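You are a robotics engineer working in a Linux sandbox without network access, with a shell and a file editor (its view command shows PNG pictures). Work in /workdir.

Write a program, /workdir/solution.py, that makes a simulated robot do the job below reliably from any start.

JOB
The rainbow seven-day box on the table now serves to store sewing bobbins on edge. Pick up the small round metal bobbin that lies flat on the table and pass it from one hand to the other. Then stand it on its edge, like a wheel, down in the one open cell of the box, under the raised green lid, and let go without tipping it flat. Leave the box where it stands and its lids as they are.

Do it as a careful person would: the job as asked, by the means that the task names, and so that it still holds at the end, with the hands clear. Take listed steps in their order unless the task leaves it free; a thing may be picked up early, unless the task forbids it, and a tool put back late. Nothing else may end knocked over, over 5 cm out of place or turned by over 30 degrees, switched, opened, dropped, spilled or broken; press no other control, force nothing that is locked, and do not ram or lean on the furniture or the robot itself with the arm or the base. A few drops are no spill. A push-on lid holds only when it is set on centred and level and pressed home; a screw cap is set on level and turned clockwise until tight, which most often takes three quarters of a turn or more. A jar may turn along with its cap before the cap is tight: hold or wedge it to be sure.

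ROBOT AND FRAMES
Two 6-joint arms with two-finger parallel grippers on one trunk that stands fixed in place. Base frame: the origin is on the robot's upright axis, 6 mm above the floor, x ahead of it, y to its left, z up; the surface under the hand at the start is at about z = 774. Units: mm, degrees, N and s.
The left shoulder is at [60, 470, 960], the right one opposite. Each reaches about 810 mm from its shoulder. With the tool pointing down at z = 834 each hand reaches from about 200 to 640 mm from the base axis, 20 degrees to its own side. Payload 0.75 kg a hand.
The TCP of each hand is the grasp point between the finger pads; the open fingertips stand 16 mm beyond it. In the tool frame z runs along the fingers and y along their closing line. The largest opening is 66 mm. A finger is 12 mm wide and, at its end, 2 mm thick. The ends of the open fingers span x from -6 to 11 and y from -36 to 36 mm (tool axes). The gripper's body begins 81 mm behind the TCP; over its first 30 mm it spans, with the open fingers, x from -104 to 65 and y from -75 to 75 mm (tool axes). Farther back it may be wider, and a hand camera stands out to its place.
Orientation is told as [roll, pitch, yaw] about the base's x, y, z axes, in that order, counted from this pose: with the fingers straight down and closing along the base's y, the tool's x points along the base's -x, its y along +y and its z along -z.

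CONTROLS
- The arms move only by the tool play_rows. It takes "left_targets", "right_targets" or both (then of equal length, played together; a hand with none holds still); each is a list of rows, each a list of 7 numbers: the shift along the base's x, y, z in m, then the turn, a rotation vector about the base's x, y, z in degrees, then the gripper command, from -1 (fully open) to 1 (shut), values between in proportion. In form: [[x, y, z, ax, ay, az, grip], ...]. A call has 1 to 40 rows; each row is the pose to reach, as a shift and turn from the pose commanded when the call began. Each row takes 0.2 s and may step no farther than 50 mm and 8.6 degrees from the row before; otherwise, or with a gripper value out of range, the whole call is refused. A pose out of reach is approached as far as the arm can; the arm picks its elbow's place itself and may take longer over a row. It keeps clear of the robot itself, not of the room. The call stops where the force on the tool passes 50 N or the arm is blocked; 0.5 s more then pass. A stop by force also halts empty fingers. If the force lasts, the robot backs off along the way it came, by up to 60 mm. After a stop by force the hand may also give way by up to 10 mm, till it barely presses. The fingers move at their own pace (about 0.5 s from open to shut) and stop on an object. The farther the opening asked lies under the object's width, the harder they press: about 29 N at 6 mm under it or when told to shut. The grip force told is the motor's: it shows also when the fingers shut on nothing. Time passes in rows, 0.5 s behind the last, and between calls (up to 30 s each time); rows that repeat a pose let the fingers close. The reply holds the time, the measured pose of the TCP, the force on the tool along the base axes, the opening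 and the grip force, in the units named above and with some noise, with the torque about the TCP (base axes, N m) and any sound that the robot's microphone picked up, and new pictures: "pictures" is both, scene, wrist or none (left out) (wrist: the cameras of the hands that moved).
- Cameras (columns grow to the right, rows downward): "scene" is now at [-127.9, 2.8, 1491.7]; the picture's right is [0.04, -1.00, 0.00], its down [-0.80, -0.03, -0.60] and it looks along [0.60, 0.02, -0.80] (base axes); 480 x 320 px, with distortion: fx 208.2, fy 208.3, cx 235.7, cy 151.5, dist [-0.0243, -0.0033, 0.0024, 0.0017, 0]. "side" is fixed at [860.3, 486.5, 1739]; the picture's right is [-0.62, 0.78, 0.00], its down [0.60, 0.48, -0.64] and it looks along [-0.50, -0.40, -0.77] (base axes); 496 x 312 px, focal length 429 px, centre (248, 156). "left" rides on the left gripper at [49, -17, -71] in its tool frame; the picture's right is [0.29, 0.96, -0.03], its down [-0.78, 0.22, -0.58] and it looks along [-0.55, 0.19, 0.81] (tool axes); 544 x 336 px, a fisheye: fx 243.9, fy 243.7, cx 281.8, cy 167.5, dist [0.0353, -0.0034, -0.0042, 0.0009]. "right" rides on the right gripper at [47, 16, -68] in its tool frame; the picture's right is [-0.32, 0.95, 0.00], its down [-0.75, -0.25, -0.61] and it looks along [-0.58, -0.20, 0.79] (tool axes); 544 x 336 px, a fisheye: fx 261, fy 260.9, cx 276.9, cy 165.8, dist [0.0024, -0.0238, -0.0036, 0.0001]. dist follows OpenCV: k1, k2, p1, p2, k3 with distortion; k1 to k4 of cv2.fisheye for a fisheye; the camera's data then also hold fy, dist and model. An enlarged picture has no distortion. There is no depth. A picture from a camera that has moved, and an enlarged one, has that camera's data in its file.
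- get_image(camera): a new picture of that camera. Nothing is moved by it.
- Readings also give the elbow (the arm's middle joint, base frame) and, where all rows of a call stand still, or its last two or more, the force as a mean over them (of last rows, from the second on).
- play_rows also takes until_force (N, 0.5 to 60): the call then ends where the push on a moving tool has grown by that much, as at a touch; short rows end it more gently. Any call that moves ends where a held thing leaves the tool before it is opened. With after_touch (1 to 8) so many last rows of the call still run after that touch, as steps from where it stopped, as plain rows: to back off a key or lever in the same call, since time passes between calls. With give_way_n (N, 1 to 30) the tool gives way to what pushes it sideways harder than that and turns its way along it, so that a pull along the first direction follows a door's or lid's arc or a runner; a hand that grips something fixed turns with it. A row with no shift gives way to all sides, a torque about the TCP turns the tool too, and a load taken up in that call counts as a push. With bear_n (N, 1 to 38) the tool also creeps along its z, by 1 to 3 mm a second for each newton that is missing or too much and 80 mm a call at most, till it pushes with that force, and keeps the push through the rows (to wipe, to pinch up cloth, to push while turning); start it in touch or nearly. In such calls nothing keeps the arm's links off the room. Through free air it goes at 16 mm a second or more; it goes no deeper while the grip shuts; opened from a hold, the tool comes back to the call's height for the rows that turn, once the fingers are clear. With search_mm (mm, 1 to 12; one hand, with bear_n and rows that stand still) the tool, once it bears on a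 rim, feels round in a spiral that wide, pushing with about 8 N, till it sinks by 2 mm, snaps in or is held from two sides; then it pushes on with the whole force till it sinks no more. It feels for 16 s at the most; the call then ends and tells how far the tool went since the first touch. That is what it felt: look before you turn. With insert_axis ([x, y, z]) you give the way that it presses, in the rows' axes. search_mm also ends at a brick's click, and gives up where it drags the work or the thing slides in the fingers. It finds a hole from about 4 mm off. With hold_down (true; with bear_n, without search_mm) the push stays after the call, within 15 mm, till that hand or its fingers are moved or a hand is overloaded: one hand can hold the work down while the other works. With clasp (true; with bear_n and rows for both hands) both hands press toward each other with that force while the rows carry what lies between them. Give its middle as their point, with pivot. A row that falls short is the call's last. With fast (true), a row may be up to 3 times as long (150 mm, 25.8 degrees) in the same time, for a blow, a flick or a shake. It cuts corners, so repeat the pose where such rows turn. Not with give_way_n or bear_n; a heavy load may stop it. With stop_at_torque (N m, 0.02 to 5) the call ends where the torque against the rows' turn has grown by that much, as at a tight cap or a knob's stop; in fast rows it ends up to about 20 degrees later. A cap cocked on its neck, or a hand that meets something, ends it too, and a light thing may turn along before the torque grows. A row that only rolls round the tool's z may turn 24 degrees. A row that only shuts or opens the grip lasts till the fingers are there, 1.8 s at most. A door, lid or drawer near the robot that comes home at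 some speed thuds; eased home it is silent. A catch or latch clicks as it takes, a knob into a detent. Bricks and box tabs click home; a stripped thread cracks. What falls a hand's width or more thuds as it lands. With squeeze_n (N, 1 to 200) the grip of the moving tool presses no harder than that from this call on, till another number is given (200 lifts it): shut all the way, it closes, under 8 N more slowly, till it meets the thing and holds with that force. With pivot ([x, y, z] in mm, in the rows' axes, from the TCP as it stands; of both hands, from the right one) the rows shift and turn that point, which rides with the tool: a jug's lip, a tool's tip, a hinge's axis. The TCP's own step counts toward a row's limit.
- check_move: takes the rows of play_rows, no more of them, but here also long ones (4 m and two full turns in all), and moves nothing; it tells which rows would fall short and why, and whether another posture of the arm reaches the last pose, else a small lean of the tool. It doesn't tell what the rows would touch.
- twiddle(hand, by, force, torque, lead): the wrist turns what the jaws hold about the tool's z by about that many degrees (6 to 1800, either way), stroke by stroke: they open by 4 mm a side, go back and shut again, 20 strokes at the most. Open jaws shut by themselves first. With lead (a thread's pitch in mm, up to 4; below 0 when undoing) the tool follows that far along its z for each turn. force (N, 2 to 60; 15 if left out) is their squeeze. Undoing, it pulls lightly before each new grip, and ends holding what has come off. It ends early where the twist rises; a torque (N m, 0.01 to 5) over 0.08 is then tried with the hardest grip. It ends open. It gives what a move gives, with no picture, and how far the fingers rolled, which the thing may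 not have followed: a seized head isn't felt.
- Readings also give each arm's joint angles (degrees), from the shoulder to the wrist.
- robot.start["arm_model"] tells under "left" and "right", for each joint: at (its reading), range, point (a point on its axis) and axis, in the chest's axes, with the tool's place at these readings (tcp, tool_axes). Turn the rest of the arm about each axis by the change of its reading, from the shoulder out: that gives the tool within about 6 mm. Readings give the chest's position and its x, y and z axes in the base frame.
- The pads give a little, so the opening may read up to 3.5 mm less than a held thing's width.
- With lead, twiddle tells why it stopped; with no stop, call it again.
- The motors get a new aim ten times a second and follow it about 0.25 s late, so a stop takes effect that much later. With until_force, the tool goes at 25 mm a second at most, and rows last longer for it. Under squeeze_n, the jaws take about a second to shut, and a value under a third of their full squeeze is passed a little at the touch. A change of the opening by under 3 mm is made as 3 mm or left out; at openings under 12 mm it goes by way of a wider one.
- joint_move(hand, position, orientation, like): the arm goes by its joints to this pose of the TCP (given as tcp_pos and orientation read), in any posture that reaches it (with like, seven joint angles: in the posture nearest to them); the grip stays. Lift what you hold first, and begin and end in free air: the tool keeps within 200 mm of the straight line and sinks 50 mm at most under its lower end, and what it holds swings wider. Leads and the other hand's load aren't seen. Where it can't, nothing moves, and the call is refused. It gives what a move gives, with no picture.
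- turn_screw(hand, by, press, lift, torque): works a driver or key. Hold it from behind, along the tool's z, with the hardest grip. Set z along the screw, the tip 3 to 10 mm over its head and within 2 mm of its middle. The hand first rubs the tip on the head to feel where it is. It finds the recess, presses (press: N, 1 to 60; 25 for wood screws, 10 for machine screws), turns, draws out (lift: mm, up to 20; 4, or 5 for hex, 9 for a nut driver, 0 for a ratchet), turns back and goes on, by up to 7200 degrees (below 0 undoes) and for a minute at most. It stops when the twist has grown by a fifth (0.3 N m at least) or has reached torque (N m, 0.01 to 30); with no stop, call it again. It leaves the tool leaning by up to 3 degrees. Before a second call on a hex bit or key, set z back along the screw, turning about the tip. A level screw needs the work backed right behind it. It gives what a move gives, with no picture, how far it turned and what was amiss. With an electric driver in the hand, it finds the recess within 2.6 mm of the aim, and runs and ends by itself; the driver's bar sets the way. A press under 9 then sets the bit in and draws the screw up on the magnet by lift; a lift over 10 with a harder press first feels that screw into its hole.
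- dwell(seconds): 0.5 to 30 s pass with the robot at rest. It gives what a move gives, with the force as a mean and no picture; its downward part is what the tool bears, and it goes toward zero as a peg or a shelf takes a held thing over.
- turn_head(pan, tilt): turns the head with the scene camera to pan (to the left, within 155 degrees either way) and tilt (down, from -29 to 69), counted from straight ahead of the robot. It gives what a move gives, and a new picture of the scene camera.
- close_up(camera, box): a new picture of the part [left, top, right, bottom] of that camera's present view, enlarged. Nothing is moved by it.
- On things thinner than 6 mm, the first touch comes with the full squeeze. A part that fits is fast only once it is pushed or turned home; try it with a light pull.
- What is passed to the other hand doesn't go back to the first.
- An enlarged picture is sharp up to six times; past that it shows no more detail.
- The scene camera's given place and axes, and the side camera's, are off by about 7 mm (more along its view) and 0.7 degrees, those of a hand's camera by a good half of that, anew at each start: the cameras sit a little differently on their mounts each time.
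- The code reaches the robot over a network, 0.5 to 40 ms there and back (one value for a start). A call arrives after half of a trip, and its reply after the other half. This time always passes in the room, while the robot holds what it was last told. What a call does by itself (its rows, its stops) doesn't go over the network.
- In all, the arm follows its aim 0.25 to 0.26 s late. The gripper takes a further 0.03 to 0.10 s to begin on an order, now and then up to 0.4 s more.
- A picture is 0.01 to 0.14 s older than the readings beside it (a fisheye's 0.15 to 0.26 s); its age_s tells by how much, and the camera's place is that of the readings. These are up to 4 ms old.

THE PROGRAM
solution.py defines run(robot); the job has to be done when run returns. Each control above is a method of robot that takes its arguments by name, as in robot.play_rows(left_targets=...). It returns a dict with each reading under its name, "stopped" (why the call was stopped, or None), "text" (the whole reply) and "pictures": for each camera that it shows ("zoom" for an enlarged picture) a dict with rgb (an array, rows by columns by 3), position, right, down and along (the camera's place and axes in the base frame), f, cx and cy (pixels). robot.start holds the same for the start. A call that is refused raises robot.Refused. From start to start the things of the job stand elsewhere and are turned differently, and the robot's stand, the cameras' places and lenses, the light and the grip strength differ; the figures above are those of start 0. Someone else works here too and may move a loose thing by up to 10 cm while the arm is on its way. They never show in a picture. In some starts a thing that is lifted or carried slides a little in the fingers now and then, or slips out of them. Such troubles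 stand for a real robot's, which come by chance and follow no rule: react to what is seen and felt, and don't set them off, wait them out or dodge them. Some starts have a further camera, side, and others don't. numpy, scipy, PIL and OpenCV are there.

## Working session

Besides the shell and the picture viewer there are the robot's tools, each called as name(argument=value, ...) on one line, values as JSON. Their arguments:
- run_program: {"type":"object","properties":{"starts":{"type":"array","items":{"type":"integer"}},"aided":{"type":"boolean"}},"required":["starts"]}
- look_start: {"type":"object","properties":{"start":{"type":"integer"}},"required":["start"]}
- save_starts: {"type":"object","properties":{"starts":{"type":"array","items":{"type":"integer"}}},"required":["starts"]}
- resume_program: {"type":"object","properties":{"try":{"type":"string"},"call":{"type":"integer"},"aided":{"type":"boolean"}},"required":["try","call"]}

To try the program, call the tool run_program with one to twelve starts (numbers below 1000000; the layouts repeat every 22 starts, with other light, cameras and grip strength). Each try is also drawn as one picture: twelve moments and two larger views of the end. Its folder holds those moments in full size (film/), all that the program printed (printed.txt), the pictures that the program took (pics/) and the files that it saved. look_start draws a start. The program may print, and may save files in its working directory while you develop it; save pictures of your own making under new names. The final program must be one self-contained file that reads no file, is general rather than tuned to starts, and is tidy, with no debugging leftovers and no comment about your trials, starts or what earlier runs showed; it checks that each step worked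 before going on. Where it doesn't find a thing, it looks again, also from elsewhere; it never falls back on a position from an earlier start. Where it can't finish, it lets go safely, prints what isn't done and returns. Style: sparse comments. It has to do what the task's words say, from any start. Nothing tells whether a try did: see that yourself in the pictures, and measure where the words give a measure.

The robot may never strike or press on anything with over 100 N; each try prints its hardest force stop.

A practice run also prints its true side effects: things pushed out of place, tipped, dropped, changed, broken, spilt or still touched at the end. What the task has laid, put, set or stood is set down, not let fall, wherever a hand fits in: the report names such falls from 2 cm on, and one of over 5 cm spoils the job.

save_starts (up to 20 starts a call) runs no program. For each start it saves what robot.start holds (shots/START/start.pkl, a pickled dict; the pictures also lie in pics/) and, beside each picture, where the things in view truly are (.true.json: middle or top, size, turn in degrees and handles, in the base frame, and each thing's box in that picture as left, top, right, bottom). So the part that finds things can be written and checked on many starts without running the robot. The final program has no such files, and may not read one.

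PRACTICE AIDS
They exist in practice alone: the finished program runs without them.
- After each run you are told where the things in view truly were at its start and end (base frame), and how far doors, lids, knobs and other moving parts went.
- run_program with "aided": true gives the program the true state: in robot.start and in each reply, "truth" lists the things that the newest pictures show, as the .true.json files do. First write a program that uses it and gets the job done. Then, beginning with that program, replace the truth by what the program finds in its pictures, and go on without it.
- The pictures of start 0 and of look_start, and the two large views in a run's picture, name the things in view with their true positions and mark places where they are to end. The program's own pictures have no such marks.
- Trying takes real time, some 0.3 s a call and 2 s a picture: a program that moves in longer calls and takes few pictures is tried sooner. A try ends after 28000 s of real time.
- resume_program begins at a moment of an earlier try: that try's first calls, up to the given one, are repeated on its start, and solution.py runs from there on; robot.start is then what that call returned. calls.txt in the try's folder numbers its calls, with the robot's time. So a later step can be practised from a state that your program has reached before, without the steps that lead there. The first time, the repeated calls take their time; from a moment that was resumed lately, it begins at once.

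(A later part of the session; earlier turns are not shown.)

run_program(starts=[111,112,113,114,115,116,117,118,119,120,121])

```text
start 111: the program ran to its end; ended at 121 s after 83 calls; force stops 0; side effects: none; picture: runs/017_start111/film.png
truly, at the start (base frame, mm): bobbin middle [423.0, 49.0, 777.0], turned -90.0 degrees; thursday cell of the pill box top [501.0, -81.0, 774.0], turned 32.0 degrees; monday lid of the pill box middle [436.0, -124.0, 796.0], turned to -0.0 degrees (shut 0.0, open 125.0); tuesday lid of the pill box middle [458.0, -110.0, 796.0], turned to -0.0 degrees (shut 0.0, open 125.0); wednesday lid of the pill box middle [480.0, -96.0, 796.0], turned to -0.0 degrees (shut 0.0, open 125.0); thursday lid of the pill box middle [483.0, -52.0, 813.0], turned to 125.0 degrees (shut 0.0, open 125.0); pill box middle [501.0, -81.0, 783.0], turned 32.0 degrees; friday lid of the pill box middle [524.0, -68.0, 796.0], turned to -0.0 degrees (shut 0.0, open 125.0); saturday lid of the pill box middle [546.0, -54.0, 796.0], turned to -0.0 degrees (shut 0.0, open 125.0); sunday lid of the pill box middle [568.0, -40.0, 796.0], turned to -0.0 degrees (shut 0.0, open 125.0); sugar loaf slice middle [593.0, 296.0, 788.0], turned -86.0 degrees; saucer middle [593.0, 296.0, 781.0], turned -109.0 degrees
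truly, at the end (base frame, mm): bobbin middle [504.0, -78.0, 786.0], turned -148.0 degrees; thursday cell of the pill box top [503.0, -80.0, 774.0], turned 33.0 degrees; monday lid of the pill box middle [438.0, -123.0, 796.0], turned to -0.0 degrees (shut 0.0, open 125.0); sugar loaf slice middle [593.0, 296.0, 788.0], turned -86.0 degrees; saucer middle [593.0, 296.0, 781.0], turned -109.0 degrees; tuesday lid of the pill box middle [460.0, -109.0, 796.0], turned to -0.0 degrees (shut 0.0, open 125.0); wednesday lid of the pill box middle [482.0, -95.0, 796.0], turned to -0.0 degrees (shut 0.0, open 125.0)
truly, parts that move: monday lid of the pill box turns from 0 (shut) to 125 (open) degrees: -0 at the start, -0 to -0 on the way, -0 at the end; tuesday lid of the pill box turns from 0 (shut) to 125 (open) degrees: -0 at the start, -0 to -0 on the way, -0 at the end; wednesday lid of the pill box turns from 0 (shut) to 125 (open) degrees: -0 at the start, -0 to -0 on the way, -0 at the end; thursday lid of the pill box turns from 0 (shut) to 125 (open) degrees: 125 at the start, 125 to 125 on the way, 125 at the end; friday lid of the pill box turns from 0 (shut) to 125 (open) degrees: -0 at the start, -0 to -0 on the way, -0 at the end; saturday lid of the pill box turns from 0 (shut) to 125 (open) degrees: -0 at the start, -0 to -0 on the way, -0 at the end; sunday lid of the pill box turns from 0 (shut) to 125 (open) degrees: -0 at the start, -0 to -0 on the way, -0 at the end
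The bobbin was passed from the left hand to the right and stands on its edge in the open cell.

start 112: the program ran to its end; ended at 128 s after 85 calls; force stops 0; side effects: none; picture: runs/017_start112/film.png
truly, at the start (base frame, mm): bobbin middle [511.0, 29.0, 790.0], turned -105.0 degrees; thursday cell of the pill box top [359.0, -143.0, 786.0], turned 170.0 degrees; thursday lid of the pill box middle [354.0, -177.0, 826.0], turned to 125.0 degrees (shut 0.0, open 125.0); wednesday lid of the pill box middle [385.0, -147.0, 809.0], turned to -0.0 degrees (shut 0.0, open 125.0); tuesday lid of the pill box middle [411.0, -151.0, 809.0], turned to -0.0 degrees (shut 0.0, open 125.0); monday lid of the pill box middle [436.0, -155.0, 809.0], turned to -0.0 degrees (shut 0.0, open 125.0); friday lid of the pill box middle [334.0, -138.0, 809.0], turned to -0.0 degrees (shut 0.0, open 125.0); saturday lid of the pill box middle [308.0, -134.0, 809.0], turned to -0.0 degrees (shut 0.0, open 125.0); pill box middle [359.0, -143.0, 796.0], turned 170.0 degrees; sunday lid of the pill box middle [283.0, -129.0, 809.0], turned to -0.0 degrees (shut 0.0, open 125.0); sugar loaf slice middle [611.0, 206.0, 801.0], turned -95.0 degrees; saucer middle [611.0, 206.0, 793.0], turned -118.0 degrees
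truly, at the end (base frame, mm): bobbin middle [361.0, -143.0, 798.0], turned 170.0 degrees; thursday cell of the pill box top [359.0, -143.0, 786.0], turned 170.0 degrees; thursday lid of the pill box middle [354.0, -177.0, 826.0], turned to 125.0 degrees (shut 0.0, open 125.0); saturday lid of the pill box middle [308.0, -134.0, 809.0], turned to -0.0 degrees (shut 0.0, open 125.0); friday lid of the pill box middle [334.0, -138.0, 809.0], turned to -0.0 degrees (shut 0.0, open 125.0); sunday lid of the pill box middle [283.0, -129.0, 809.0], turned to -0.0 degrees (shut 0.0, open 125.0); wednesday lid of the pill box middle [385.0, -147.0, 809.0], turned to -0.0 degrees (shut 0.0, open 125.0); pill box middle [359.0, -143.0, 796.0], turned 170.0 degrees; tuesday lid of the pill box middle [411.0, -151.0, 809.0], turned to -0.0 degrees (shut 0.0, open 125.0); monday lid of the pill box middle [436.0, -155.0, 809.0], turned to -0.0 degrees (shut 0.0, open 125.0)
truly, parts that move: thursday lid of the pill box turns from 0 (shut) to 125 (open) degrees: 125 at the start, 125 to 125 on the way, 125 at the end; wednesday lid of the pill box turns from 0 (shut) to 125 (open) degrees: -0 at the start, -0 to -0 on the way, -0 at the end; tuesday lid of the pill box turns from 0 (shut) to 125 (open) degrees: -0 at the start, -0 to -0 on the way, -0 at the end; monday lid of the pill box turns from 0 (shut) to 125 (open) degrees: -0 at the start, -0 to -0 on the way, -0 at the end; friday lid of the pill box turns from 0 (shut) to 125 (open) degrees: -0 at the start, -0 to -0 on the way, -0 at the end; saturday lid of the pill box turns from 0 (shut) to 125 (open) degrees: -0 at the start, -0 to -0 on the way, -0 at the end; sunday lid of the pill box turns from 0 (shut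) to 125 (open) degrees: -0 at the start, -0 to -0 on the way, -0 at the end
The bobbin was passed from the left hand to the right and stands on its edge in the open cell.

start 113: the program ran to its end; ended at 124 s after 84 calls; force stops 0; side effects: none; picture: runs/017_start113/film.png
truly, at the start (base frame, mm): bobbin middle [437.0, 115.0, 779.0], turned 114.0 degrees; thursday cell of the pill box top [348.0, -163.0, 776.0], turned 173.0 degrees; thursday lid of the pill box middle [344.0, -197.0, 815.0], turned to 125.0 degrees (shut 0.0, open 125.0); friday lid of the pill box middle [322.0, -159.0, 798.0], turned to -0.0 degrees (shut 0.0, open 125.0); saturday lid of the pill box middle [296.0, -156.0, 798.0], turned to -0.0 degrees (shut 0.0, open 125.0); sunday lid of the pill box middle [270.0, -153.0, 798.0], turned to -0.0 degrees (shut 0.0, open 125.0); wednesday lid of the pill box middle [374.0, -165.0, 798.0], turned to -0.0 degrees (shut 0.0, open 125.0); tuesday lid of the pill box middle [399.0, -169.0, 798.0], turned to -0.0 degrees (shut 0.0, open 125.0); pill box middle [348.0, -163.0, 785.0], turned 173.0 degrees; monday lid of the pill box middle [425.0, -172.0, 798.0], turned to -0.0 degrees (shut 0.0, open 125.0); sugar loaf slice middle [559.0, 321.0, 790.0], turned -90.0 degrees; saucer middle [559.0, 321.0, 783.0], turned -112.0 degrees
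truly, at the end (base frame, mm): bobbin middle [346.0, -164.0, 788.0], turned -6.0 degrees; thursday cell of the pill box top [348.0, -163.0, 776.0], turned 173.0 degrees; thursday lid of the pill box middle [344.0, -197.0, 815.0], turned to 125.0 degrees (shut 0.0, open 125.0); saturday lid of the pill box middle [296.0, -156.0, 798.0], turned to -0.0 degrees (shut 0.0, open 125.0); sunday lid of the pill box middle [270.0, -153.0, 798.0], turned to -0.0 degrees (shut 0.0, open 125.0); friday lid of the pill box middle [322.0, -159.0, 798.0], turned to -0.0 degrees (shut 0.0, open 125.0); wednesday lid of the pill box middle [374.0, -165.0, 798.0], turned to -0.0 degrees (shut 0.0, open 125.0); pill box middle [348.0, -163.0, 785.0], turned 173.0 degrees; tuesday lid of the pill box middle [399.0, -169.0, 798.0], turned to -0.0 degrees (shut 0.0, open 125.0); monday lid of the pill box middle [425.0, -172.0, 798.0], turned to -0.0 degrees (shut 0.0, open 125.0); sugar loaf slice middle [559.0, 321.0, 790.0], turned -90.0 degrees; saucer middle [559.0, 321.0, 783.0], turned -112.0 degrees; sugar hammer middle [607.0, 490.0, 785.0], turned -2.0 degrees
truly, parts that move: thursday lid of the pill box turns from 0 (shut) to 125 (open) degrees: 125 at the start, 125 to 125 on the way, 125 at the end; friday lid of the pill box turns from 0 (shut) to 125 (open) degrees: -0 at the start, -0 to -0 on the way, -0 at the end; saturday lid of the pill box turns from 0 (shut) to 125 (open) degrees: -0 at the start, -0 to -0 on the way, -0 at the end; sunday lid of the pill box turns from 0 (shut) to 125 (open) degrees: -0 at the start, -0 to -0 on the way, -0 at the end; wednesday lid of the pill box turns from 0 (shut) to 125 (open) degrees: -0 at the start, -0 to -0 on the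 way, -0 at the end; tuesday lid of the pill box turns from 0 (shut) to 125 (open) degrees: -0 at the start, -0 to -0 on the way, -0 at the end; monday lid of the pill box turns from 0 (shut) to 125 (open) degrees: -0 at the start, -0 to -0 on the way, -0 at the end
The bobbin was passed from the left hand to the right and stands on its edge in the open cell.

start 114: the program ran to its end; ended at 120 s after 83 calls; force stops 0; side effects: none; picture: runs/017_start114/film.png
truly, at the start (base frame, mm): bobbin middle [348.0, 154.0, 789.0], turned -36.0 degrees; thursday cell of the pill box top [432.0, -183.0, 785.0], turned -78.0 degrees; thursday lid of the pill box middle [466.0, -176.0, 825.0], turned to 125.0 degrees (shut 0.0, open 125.0); friday lid of the pill box middle [437.0, -209.0, 808.0], turned to -0.0 degrees (shut 0.0, open 125.0); wednesday lid of the pill box middle [426.0, -158.0, 808.0], turned to -0.0 degrees (shut 0.0, open 125.0); saturday lid of the pill box middle [442.0, -234.0, 808.0], turned to -0.0 degrees (shut 0.0, open 125.0); tuesday lid of the pill box middle [420.0, -133.0, 808.0], turned to -0.0 degrees (shut 0.0, open 125.0); sunday lid of the pill box middle [447.0, -260.0, 808.0], turned to -0.0 degrees (shut 0.0, open 125.0); monday lid of the pill box middle [415.0, -107.0, 808.0], turned to -0.0 degrees (shut 0.0, open 125.0); pill box middle [432.0, -183.0, 795.0], turned -78.0 degrees; sugar loaf slice middle [534.0, 363.0, 800.0], turned -88.0 degrees; saucer middle [534.0, 363.0, 793.0], turned -110.0 degrees
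truly, at the end (base frame, mm): bobbin middle [432.0, -181.0, 797.0], turned 102.0 degrees; thursday cell of the pill box top [432.0, -183.0, 785.0], turned -78.0 degrees; sunday lid of the pill box middle [447.0, -260.0, 808.0], turned to -0.0 degrees (shut 0.0, open 125.0); saturday lid of the pill box middle [442.0, -234.0, 808.0], turned to -0.0 degrees (shut 0.0, open 125.0); friday lid of the pill box middle [437.0, -209.0, 808.0], turned to -0.0 degrees (shut 0.0, open 125.0); sugar loaf slice middle [534.0, 363.0, 800.0], turned -88.0 degrees; saucer middle [534.0, 363.0, 793.0], turned -110.0 degrees; pill box middle [432.0, -183.0, 795.0], turned -78.0 degrees; thursday lid of the pill box middle [466.0, -176.0, 825.0], turned to 125.0 degrees (shut 0.0, open 125.0); wednesday lid of the pill box middle [426.0, -158.0, 808.0], turned to -0.0 degrees (shut 0.0, open 125.0); tuesday lid of the pill box middle [420.0, -133.0, 808.0], turned to -0.0 degrees (shut 0.0, open 125.0); monday lid of the pill box middle [415.0, -107.0, 808.0], turned to -0.0 degrees (shut 0.0, open 125.0); sugar hammer middle [618.0, 501.0, 794.0], turned -42.0 degrees
truly, parts that move: thursday lid of the pill box turns from 0 (shut) to 125 (open) degrees: 125 at the start, 125 to 125 on the way, 125 at the end; friday lid of the pill box turns from 0 (shut) to 125 (open) degrees: -0 at the start, -0 to -0 on the way, -0 at the end; wednesday lid of the pill box turns from 0 (shut) to 125 (open) degrees: -0 at the start, -0 to -0 on the way, -0 at the end; saturday lid of the pill box turns from 0 (shut) to 125 (open) degrees: -0 at the start, -0 to -0 on the way, -0 at the end; tuesday lid of the pill box turns from 0 (shut) to 125 (open) degrees: -0 at the start, -0 to -0 on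 the way, -0 at the end; sunday lid of the pill box turns from 0 (shut) to 125 (open) degrees: -0 at the start, -0 to -0 on the way, -0 at the end; monday lid of the pill box turns from 0 (shut) to 125 (open) degrees: -0 at the start, -0 to -0 on the way, -0 at the end
The bobbin was passed from the left hand to the right and stands on its edge in the open cell.

start 115: the program ran to its end; ended at 118 s after 86 calls; force stops 0; side effects: none; picture: runs/017_start115/film.png
truly, at the start (base frame, mm): bobbin middle [377.0, 81.0, 781.0], turned -178.0 degrees; thursday cell of the pill box top [440.0, -102.0, 777.0], turned 50.0 degrees; monday lid of the pill box middle [390.0, -163.0, 799.0], turned to -0.0 degrees (shut 0.0, open 125.0); tuesday lid of the pill box middle [407.0, -143.0, 799.0], turned to -0.0 degrees (shut 0.0, open 125.0); thursday lid of the pill box middle [413.0, -80.0, 816.0], turned to 125.0 degrees (shut 0.0, open 125.0); wednesday lid of the pill box middle [424.0, -123.0, 799.0], turned to -0.0 degrees (shut 0.0, open 125.0); friday lid of the pill box middle [457.0, -83.0, 799.0], turned to -0.0 degrees (shut 0.0, open 125.0); pill box middle [440.0, -102.0, 786.0], turned 50.0 degrees; saturday lid of the pill box middle [474.0, -63.0, 799.0], turned to -0.0 degrees (shut 0.0, open 125.0); sunday lid of the pill box middle [490.0, -43.0, 799.0], turned to -0.0 degrees (shut 0.0, open 125.0); sugar loaf slice middle [540.0, 297.0, 792.0], turned -43.0 degrees; saucer middle [540.0, 297.0, 784.0], turned -64.0 degrees
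truly, at the end (base frame, mm): bobbin middle [438.0, -103.0, 789.0], turned -129.0 degrees; thursday cell of the pill box top [440.0, -102.0, 777.0], turned 50.0 degrees; monday lid of the pill box middle [390.0, -163.0, 799.0], turned to -0.0 degrees (shut 0.0, open 125.0); sugar loaf slice middle [540.0, 297.0, 792.0], turned -43.0 degrees; saucer middle [540.0, 297.0, 784.0], turned -64.0 degrees; tuesday lid of the pill box middle [407.0, -143.0, 799.0], turned to -0.0 degrees (shut 0.0, open 125.0); wednesday lid of the pill box middle [424.0, -123.0, 799.0], turned to -0.0 degrees (shut 0.0, open 125.0); thursday lid of the pill box middle [413.0, -80.0, 816.0], turned to 125.0 degrees (shut 0.0, open 125.0); pill box middle [440.0, -102.0, 786.0], turned 50.0 degrees; friday lid of the pill box middle [457.0, -83.0, 799.0], turned to -0.0 degrees (shut 0.0, open 125.0)
truly, parts that move: monday lid of the pill box turns from 0 (shut) to 125 (open) degrees: -0 at the start, -0 to -0 on the way, -0 at the end; tuesday lid of the pill box turns from 0 (shut) to 125 (open) degrees: -0 at the start, -0 to -0 on the way, -0 at the end; thursday lid of the pill box turns from 0 (shut) to 125 (open) degrees: 125 at the start, 125 to 125 on the way, 125 at the end; wednesday lid of the pill box turns from 0 (shut) to 125 (open) degrees: -0 at the start, -0 to -0 on the way, -0 at the end; friday lid of the pill box turns from 0 (shut) to 125 (open) degrees: -0 at the start, -0 to -0 on the way, -0 at the end; saturday lid of the pill box turns from 0 (shut) to 125 (open) degrees: -0 at the start, -0 to -0 on the way, -0 at the end; sunday lid of the pill box turns from 0 (shut) to 125 (open) degrees: -0 at the start, -0 to -0 on the way, -0 at the end
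The bobbin was passed from the left hand to the right and stands on its edge in the open cell.

start 116: the program ran to its end; ended at 118 s after 83 calls; force stops 0; side effects: none; picture: runs/017_start116/film.png
truly, at the start (base frame, mm): bobbin middle [543.0, 112.0, 792.0], turned 66.0 degrees; thursday cell of the pill box top [445.0, -100.0, 788.0], turned 171.0 degrees; sunday lid of the pill box middle [368.0, -87.0, 811.0], turned to -0.0 degrees (shut 0.0, open 125.0); saturday lid of the pill box middle [393.0, -91.0, 811.0], turned to -0.0 degrees (shut 0.0, open 125.0); thursday lid of the pill box middle [439.0, -134.0, 828.0], turned to 125.0 degrees (shut 0.0, open 125.0); friday lid of the pill box middle [419.0, -95.0, 811.0], turned to -0.0 degrees (shut 0.0, open 125.0); wednesday lid of the pill box middle [471.0, -103.0, 811.0], turned to -0.0 degrees (shut 0.0, open 125.0); pill box middle [445.0, -100.0, 798.0], turned 171.0 degrees; tuesday lid of the pill box middle [496.0, -108.0, 811.0], turned to -0.0 degrees (shut 0.0, open 125.0); monday lid of the pill box middle [522.0, -112.0, 811.0], turned to -0.0 degrees (shut 0.0, open 125.0); sugar loaf slice middle [552.0, 402.0, 804.0], turned -95.0 degrees; saucer middle [552.0, 402.0, 796.0], turned -115.0 degrees; copper jug middle [762.0, 279.0, 868.0], turned -48.0 degrees
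truly, at the end (base frame, mm): bobbin middle [447.0, -101.0, 801.0], turned -9.0 degrees; thursday cell of the pill box top [445.0, -100.0, 788.0], turned 171.0 degrees; sugar loaf slice middle [552.0, 402.0, 804.0], turned -95.0 degrees; saucer middle [552.0, 402.0, 796.0], turned -115.0 degrees; thursday lid of the pill box middle [439.0, -134.0, 828.0], turned to 125.0 degrees (shut 0.0, open 125.0); sunday lid of the pill box middle [368.0, -87.0, 811.0], turned to -0.0 degrees (shut 0.0, open 125.0); saturday lid of the pill box middle [393.0, -91.0, 811.0], turned to -0.0 degrees (shut 0.0, open 125.0); friday lid of the pill box middle [419.0, -95.0, 811.0], turned to -0.0 degrees (shut 0.0, open 125.0); pill box middle [445.0, -100.0, 798.0], turned 171.0 degrees; wednesday lid of the pill box middle [471.0, -103.0, 811.0], turned to -0.0 degrees (shut 0.0, open 125.0); tuesday lid of the pill box middle [496.0, -108.0, 811.0], turned to -0.0 degrees (shut 0.0, open 125.0)
truly, parts that move: sunday lid of the pill box turns from 0 (shut) to 125 (open) degrees: -0 at the start, -0 to -0 on the way, -0 at the end; saturday lid of the pill box turns from 0 (shut) to 125 (open) degrees: -0 at the start, -0 to -0 on the way, -0 at the end; thursday lid of the pill box turns from 0 (shut) to 125 (open) degrees: 125 at the start, 125 to 125 on the way, 125 at the end; friday lid of the pill box turns from 0 (shut) to 125 (open) degrees: -0 at the start, -0 to -0 on the way, -0 at the end; wednesday lid of the pill box turns from 0 (shut) to 125 (open) degrees: -0 at the start, -0 to -0 on the way, -0 at the end; tuesday lid of the pill box turns from 0 (shut) to 125 (open) degrees: -0 at the start, -0 to -0 on the way, -0 at the end; monday lid of the pill box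 turns from 0 (shut) to 125 (open) degrees: -0 at the start, -0 to -0 on the way, -0 at the end
The bobbin was passed from the left hand to the right and stands on its edge in the open cell.

start 117: the program ran to its end; ended at 141 s after 90 calls; force stops 0; side effects: none; picture: runs/017_start117/film.png
truly, at the start (base frame, mm): bobbin middle [483.0, 322.0, 785.0], turned -3.0 degrees; thursday cell of the pill box top [522.0, -11.0, 781.0], turned 115.0 degrees; thursday lid of the pill box middle [491.0, -25.0, 820.0], turned to 125.0 degrees (shut 0.0, open 125.0); saturday lid of the pill box middle [501.0, 37.0, 803.0], turned to -0.0 degrees (shut 0.0, open 125.0); friday lid of the pill box middle [512.0, 13.0, 803.0], turned to -0.0 degrees (shut 0.0, open 125.0); sunday lid of the pill box middle [490.0, 60.0, 803.0], turned to -0.0 degrees (shut 0.0, open 125.0); wednesday lid of the pill box middle [534.0, -34.0, 803.0], turned to -0.0 degrees (shut 0.0, open 125.0); pill box middle [522.0, -11.0, 790.0], turned 115.0 degrees; tuesday lid of the pill box middle [545.0, -58.0, 803.0], turned to -0.0 degrees (shut 0.0, open 125.0); monday lid of the pill box middle [556.0, -81.0, 803.0], turned to -0.0 degrees (shut 0.0, open 125.0); sugar loaf slice middle [567.0, 478.0, 795.0], turned -82.0 degrees; saucer middle [567.0, 478.0, 788.0], turned -104.0 degrees
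truly, at the end (base frame, mm): bobbin middle [520.0, -12.0, 793.0], turned -154.0 degrees; thursday cell of the pill box top [522.0, -11.0, 781.0], turned 115.0 degrees; sugar loaf slice middle [567.0, 478.0, 795.0], turned -82.0 degrees; saucer middle [567.0, 478.0, 788.0], turned -104.0 degrees
truly, parts that move: thursday lid of the pill box turns from 0 (shut) to 125 (open) degrees: 125 at the start, 125 to 125 on the way, 125 at the end; saturday lid of the pill box turns from 0 (shut) to 125 (open) degrees: -0 at the start, -0 to -0 on the way, -0 at the end; friday lid of the pill box turns from 0 (shut) to 125 (open) degrees: -0 at the start, -0 to -0 on the way, -0 at the end; sunday lid of the pill box turns from 0 (shut) to 125 (open) degrees: -0 at the start, -0 to -0 on the way, -0 at the end; wednesday lid of the pill box turns from 0 (shut) to 125 (open) degrees: -0 at the start, -0 to -0 on the way, -0 at the end; tuesday lid of the pill box turns from 0 (shut) to 125 (open) degrees: -0 at the start, -0 to -0 on the way, -0 at the end; monday lid of the pill box turns from 0 (shut) to 125 (open) degrees: -0 at the start, -0 to -0 on the way, -0 at the end
The bobbin was passed from the left hand to the right and stands on its edge in the open cell.

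start 118: the program ran to its end; ended at 164 s after 103 calls; force stops 0; side effects: none; picture: runs/017_start118/film.png
truly, at the start (base frame, mm): bobbin middle [533.0, 257.0, 777.0], turned 41.0 degrees; thursday cell of the pill box top [462.0, -34.0, 774.0], turned -83.0 degrees; saturday lid of the pill box middle [468.0, -85.0, 796.0], turned to -0.0 degrees (shut 0.0, open 125.0); friday lid of the pill box middle [465.0, -60.0, 796.0], turned to -0.0 degrees (shut 0.0, open 125.0); sunday lid of the pill box middle [471.0, -111.0, 796.0], turned to -0.0 degrees (shut 0.0, open 125.0); thursday lid of the pill box middle [496.0, -29.0, 813.0], turned to 125.0 degrees (shut 0.0, open 125.0); wednesday lid of the pill box middle [458.0, -8.0, 796.0], turned to -0.0 degrees (shut 0.0, open 125.0); tuesday lid of the pill box middle [455.0, 18.0, 796.0], turned to -0.0 degrees (shut 0.0, open 125.0); pill box middle [462.0, -34.0, 783.0], turned -83.0 degrees; monday lid of the pill box middle [451.0, 43.0, 796.0], turned to -0.0 degrees (shut 0.0, open 125.0); sugar loaf slice middle [516.0, 487.0, 789.0], turned -86.0 degrees; saucer middle [516.0, 487.0, 781.0], turned -107.0 degrees; copper jug middle [701.0, 411.0, 853.0], turned 52.0 degrees
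truly, at the end (base frame, mm): bobbin middle [465.0, -32.0, 786.0], turned 99.0 degrees; thursday cell of the pill box top [462.0, -34.0, 774.0], turned -83.0 degrees; sugar loaf slice middle [516.0, 487.0, 789.0], turned -86.0 degrees; saucer middle [516.0, 487.0, 781.0], turned -107.0 degrees; sunday lid of the pill box middle [471.0, -111.0, 796.0], turned to -0.0 degrees (shut 0.0, open 125.0)
truly, parts that move: saturday lid of the pill box turns from 0 (shut) to 125 (open) degrees: -0 at the start, -0 to -0 on the way, -0 at the end; friday lid of the pill box turns from 0 (shut) to 125 (open) degrees: -0 at the start, -0 to -0 on the way, -0 at the end; sunday lid of the pill box turns from 0 (shut) to 125 (open) degrees: -0 at the start, -0 to -0 on the way, -0 at the end; thursday lid of the pill box turns from 0 (shut) to 125 (open) degrees: 125 at the start, 125 to 125 on the way, 125 at the end; wednesday lid of the pill box turns from 0 (shut) to 125 (open) degrees: -0 at the start, -0 to -0 on the way, -0 at the end; tuesday lid of the pill box turns from 0 (shut) to 125 (open) degrees: -0 at the start, -0 to -0 on the way, -0 at the end; monday lid of the pill box turns from 0 (shut) to 125 (open) degrees: -0 at the start, -0 to -0 on the way, -0 at the end
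Going on after a trouble: the bobbin is no longer where it was seen.
The bobbin was passed from the left hand to the right and stands on its edge in the open cell.

start 119: the program ran to its end; ended at 133 s after 85 calls; force stops 0; side effects: none; picture: runs/017_start119/film.png
truly, at the start (base frame, mm): bobbin middle [602.0, 198.0, 788.0], turned -46.0 degrees; thursday cell of the pill box top [378.0, -8.0, 784.0], turned -19.0 degrees; monday lid of the pill box middle [304.0, 17.0, 807.0], turned to -0.0 degrees (shut 0.0, open 125.0); tuesday lid of the pill box middle [329.0, 9.0, 807.0], turned to -0.0 degrees (shut 0.0, open 125.0); wednesday lid of the pill box middle [353.0, 0.0, 807.0], turned to -0.0 degrees (shut 0.0, open 125.0); thursday lid of the pill box middle [390.0, 25.0, 824.0], turned to 125.0 degrees (shut 0.0, open 125.0); friday lid of the pill box middle [403.0, -17.0, 807.0], turned to -0.0 degrees (shut 0.0, open 125.0); pill box middle [378.0, -8.0, 794.0], turned -19.0 degrees; saturday lid of the pill box middle [427.0, -26.0, 807.0], turned to -0.0 degrees (shut 0.0, open 125.0); sunday lid of the pill box middle [452.0, -34.0, 807.0], turned to -0.0 degrees (shut 0.0, open 125.0); sugar loaf slice middle [658.0, 400.0, 800.0], turned -123.0 degrees; saucer middle [658.0, 400.0, 791.0], turned -144.0 degrees; copper jug middle [720.0, 294.0, 864.0], turned -9.0 degrees
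truly, at the end (base frame, mm): bobbin middle [377.0, -8.0, 796.0], turned -19.0 degrees; thursday cell of the pill box top [378.0, -8.0, 784.0], turned -19.0 degrees
truly, parts that move: monday lid of the pill box turns from 0 (shut) to 125 (open) degrees: -0 at the start, -0 to -0 on the way, -0 at the end; tuesday lid of the pill box turns from 0 (shut) to 125 (open) degrees: -0 at the start, -0 to -0 on the way, -0 at the end; wednesday lid of the pill box turns from 0 (shut) to 125 (open) degrees: -0 at the start, -0 to -0 on the way, -0 at the end; thursday lid of the pill box turns from 0 (shut) to 125 (open) degrees: 125 at the start, 125 to 125 on the way, 125 at the end; friday lid of the pill box turns from 0 (shut) to 125 (open) degrees: -0 at the start, -0 to -0 on the way, -0 at the end; saturday lid of the pill box turns from 0 (shut) to 125 (open) degrees: -0 at the start, -0 to -0 on the way, -0 at the end; sunday lid of the pill box turns from 0 (shut) to 125 (open) degrees: -0 at the start, -0 to -0 on the way, -0 at the end
The bobbin was passed from the left hand to the right and stands on its edge in the open cell.

start 120: the program ran to its end; ended at 132 s after 85 calls; force stops 0; side effects: none; picture: runs/017_start120/film.png
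truly, at the start (base frame, mm): bobbin middle [537.0, 167.0, 781.0], turned 80.0 degrees; thursday cell of the pill box top [448.0, -126.0, 777.0], turned 92.0 degrees; thursday lid of the pill box middle [414.0, -127.0, 817.0], turned to 125.0 degrees (shut 0.0, open 125.0); friday lid of the pill box middle [448.0, -100.0, 800.0], turned to -0.0 degrees (shut 0.0, open 125.0); saturday lid of the pill box middle [446.0, -74.0, 800.0], turned to -0.0 degrees (shut 0.0, open 125.0); sunday lid of the pill box middle [445.0, -48.0, 800.0], turned to -0.0 degrees (shut 0.0, open 125.0); wednesday lid of the pill box middle [450.0, -152.0, 800.0], turned to -0.0 degrees (shut 0.0, open 125.0); tuesday lid of the pill box middle [451.0, -178.0, 800.0], turned to -0.0 degrees (shut 0.0, open 125.0); pill box middle [448.0, -126.0, 787.0], turned 92.0 degrees; monday lid of the pill box middle [452.0, -204.0, 800.0], turned to -0.0 degrees (shut 0.0, open 125.0); sugar loaf slice middle [678.0, 280.0, 792.0], turned -95.0 degrees; saucer middle [678.0, 280.0, 784.0], turned -118.0 degrees
truly, at the end (base frame, mm): bobbin middle [447.0, -125.0, 789.0], turned -90.0 degrees; thursday cell of the pill box top [448.0, -126.0, 777.0], turned 92.0 degrees; monday lid of the pill box middle [452.0, -204.0, 800.0], turned to -0.0 degrees (shut 0.0, open 125.0); tuesday lid of the pill box middle [451.0, -178.0, 800.0], turned to -0.0 degrees (shut 0.0, open 125.0); thursday lid of the pill box middle [414.0, -127.0, 817.0], turned to 125.0 degrees (shut 0.0, open 125.0); wednesday lid of the pill box middle [450.0, -152.0, 800.0], turned to -0.0 degrees (shut 0.0, open 125.0); pill box middle [448.0, -126.0, 787.0], turned 92.0 degrees; friday lid of the pill box middle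 [448.0, -100.0, 800.0], turned to -0.0 degrees (shut 0.0, open 125.0); saturday lid of the pill box middle [446.0, -74.0, 800.0], turned to -0.0 degrees (shut 0.0, open 125.0)
truly, parts that move: thursday lid of the pill box turns from 0 (shut) to 125 (open) degrees: 125 at the start, 125 to 125 on the way, 125 at the end; friday lid of the pill box turns from 0 (shut) to 125 (open) degrees: -0 at the start, -0 to -0 on the way, -0 at the end; saturday lid of the pill box turns from 0 (shut) to 125 (open) degrees: -0 at the start, -0 to -0 on the way, -0 at the end; sunday lid of the pill box turns from 0 (shut) to 125 (open) degrees: -0 at the start, -0 to -0 on the way, -0 at the end; wednesday lid of the pill box turns from 0 (shut) to 125 (open) degrees: -0 at the start, -0 to -0 on the way, -0 at the end; tuesday lid of the pill box turns from 0 (shut) to 125 (open) degrees: -0 at the start, -0 to -0 on the way, -0 at the end; monday lid of the pill box turns from 0 (shut) to 125 (open) degrees: -0 at the start, -0 to -0 on the way, -0 at the end
The bobbin was passed from the left hand to the right and stands on its edge in the open cell.

start 121: the program ran to its end; ended at 132 s after 88 calls; force stops 0; side effects: none; picture: runs/017_start121/film.png
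truly, at the start (base frame, mm): bobbin middle [501.0, 182.0, 776.0], turned -53.0 degrees; thursday cell of the pill box top [553.0, -212.0, 772.0], turned -52.0 degrees; monday lid of the pill box middle [503.0, -151.0, 795.0], turned to -0.0 degrees (shut 0.0, open 125.0); tuesday lid of the pill box middle [519.0, -171.0, 795.0], turned to -0.0 degrees (shut 0.0, open 125.0); wednesday lid of the pill box middle [536.0, -192.0, 795.0], turned to -0.0 degrees (shut 0.0, open 125.0); thursday lid of the pill box middle [579.0, -190.0, 811.0], turned to 125.0 degrees (shut 0.0, open 125.0); pill box middle [553.0, -212.0, 781.0], turned -52.0 degrees; friday lid of the pill box middle [568.0, -233.0, 795.0], turned to -0.0 degrees (shut 0.0, open 125.0); saturday lid of the pill box middle [584.0, -253.0, 795.0], turned to -0.0 degrees (shut 0.0, open 125.0); sunday lid of the pill box middle [600.0, -273.0, 795.0], turned to -0.0 degrees (shut 0.0, open 125.0); sugar loaf slice middle [567.0, 373.0, 788.0], turned -58.0 degrees; saucer middle [567.0, 373.0, 780.0], turned -79.0 degrees
truly, at the end (base frame, mm): bobbin middle [553.0, -210.0, 784.0], turned -52.0 degrees; thursday cell of the pill box top [553.0, -212.0, 772.0], turned -52.0 degrees; sugar loaf slice middle [567.0, 373.0, 788.0], turned -58.0 degrees; saucer middle [567.0, 373.0, 780.0], turned -79.0 degrees; wednesday lid of the pill box middle [536.0, -192.0, 795.0], turned to -0.0 degrees (shut 0.0, open 125.0); tuesday lid of the pill box middle [519.0, -171.0, 795.0], turned to -0.0 degrees (shut 0.0, open 125.0); friday lid of the pill box middle [568.0, -233.0, 795.0], turned to -0.0 degrees (shut 0.0, open 125.0); monday lid of the pill box middle [503.0, -151.0, 795.0], turned to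 -0.0 degrees (shut 0.0, open 125.0); saturday lid of the pill box middle [584.0, -253.0, 795.0], turned to -0.0 degrees (shut 0.0, open 125.0); pill box middle [553.0, -212.0, 781.0], turned -52.0 degrees; sunday lid of the pill box middle [600.0, -273.0, 795.0], turned to -0.0 degrees (shut 0.0, open 125.0); sugar hammer middle [585.0, 512.0, 781.0], turned 8.0 degrees; thursday lid of the pill box middle [579.0, -190.0, 811.0], turned to 125.0 degrees (shut 0.0, open 125.0)
truly, parts that move: monday lid of the pill box turns from 0 (shut) to 125 (open) degrees: -0 at the start, -0 to -0 on the way, -0 at the end; tuesday lid of the pill box turns from 0 (shut) to 125 (open) degrees: -0 at the start, -0 to -0 on the way, -0 at the end; wednesday lid of the pill box turns from 0 (shut) to 125 (open) degrees: -0 at the start, -0 to -0 on the way, -0 at the end; thursday lid of the pill box turns from 0 (shut) to 125 (open) degrees: 125 at the start, 125 to 125 on the way, 125 at the end; friday lid of the pill box turns from 0 (shut) to 125 (open) degrees: -0 at the start, -0 to -0 on the way, -0 at the end; saturday lid of the pill box turns from 0 (shut) to 125 (open) degrees: -0 at the start, -0 to -0 on the way, -0 at the end; sunday lid of the pill box turns from 0 (shut) to 125 (open) degrees: -0 at the start, -0 to -0 on the way, -0 at the end
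The bobbin was passed from the left hand to the right and stands on its edge in the open cell.
```

```bash
cd /workdir && cat > dev/endmont.py <<'EOF'
import glob, cv2, numpy as np
def tile(f, label, s=210):
    im = cv2.resize(cv2.imread(f), (s, s), interpolation=cv2.INTER_AREA)
    cv2.putText(im, label, (3, 15), cv2.FONT_HERSHEY_SIMPLEX, 0.5, (0, 0, 0), 3); cv2.putText(im, label, (3, 15), cv2.FONT_HERSHEY_SIMPLEX, 0.5, (0, 255, 255), 1)
    return im
ds = sorted(glob.glob('runs/016_*') + glob.glob('runs/017_*'))
t = [tile(sorted(glob.glob(d + '/pics/*_zoom.png'))[-2], d[-3:]) for d in ds]
t += [np.zeros_like(t[0])] * (-len(t) % 6)
cv2.imwrite('v/final_ends.png', np.vstack([np.hstack(t[i:i + 6]) for i in range(0, len(t), 6)]))
rows = []
for d in ds:
    if 'no longer' in open(d + '/printed.txt').read():
        z = sorted(glob.glob(d + '/pics/*_zoom.png'))
        rows.append(np.hstack([tile(z[i], d[-3:] + ' ' + z[i].split('/')[-1][:3], 260) for i in (0, 5, 6, 7)]))
cv2.imwrite('v/final_moved.png', np.vstack(rows))
EOF
python3 dev/endmont.py; for d in runs/016_* runs/017_*; do cmp -s $d/solution.py solution.py || echo differs $d; done; md5sum solution.py
```

```text
f634e4a0e4105f1aaf732a1bfe2f89a1  solution.py
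```

View /workdir/v/final_ends.png

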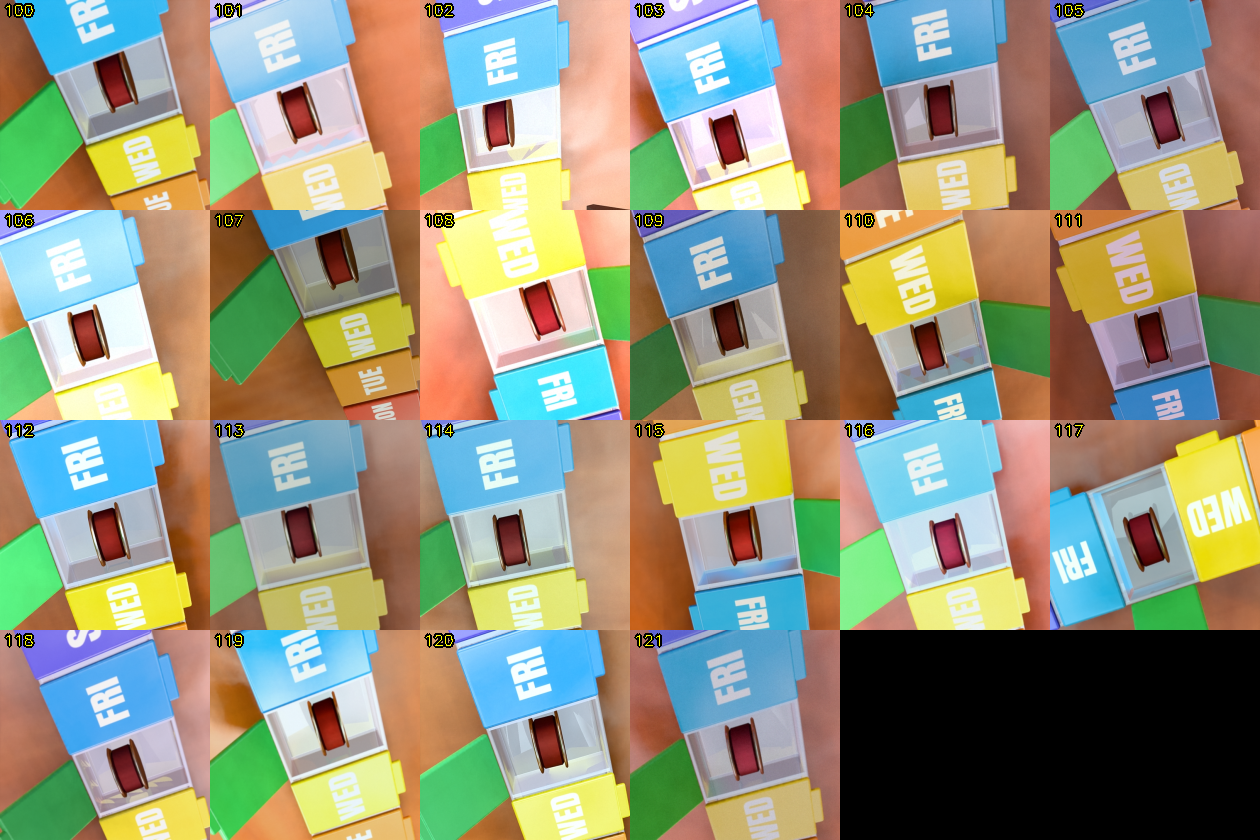

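View /workdir/v/final_moved.png

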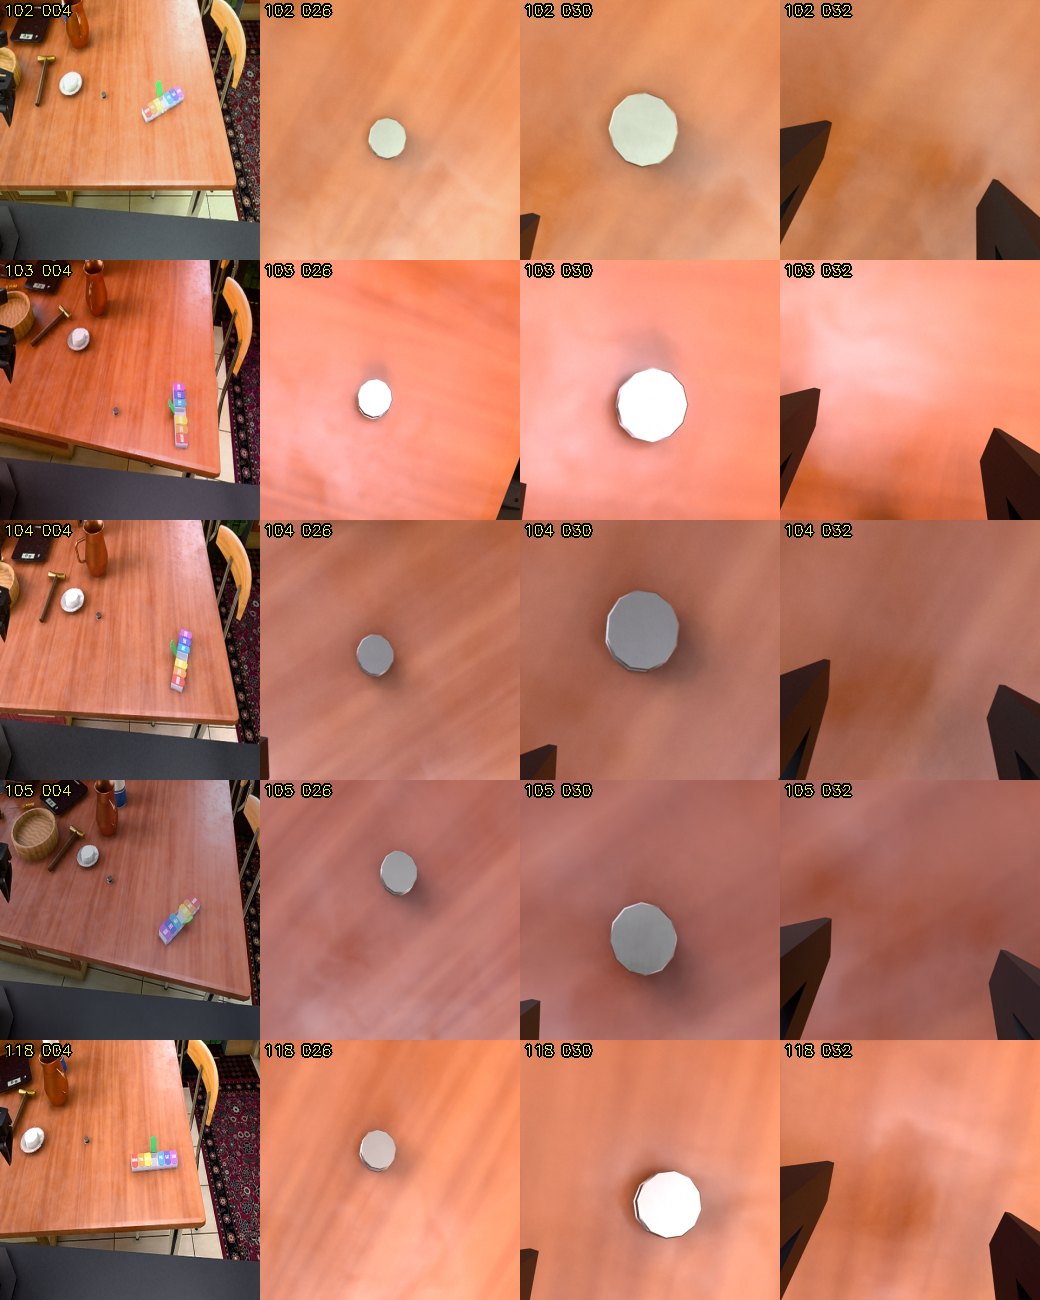

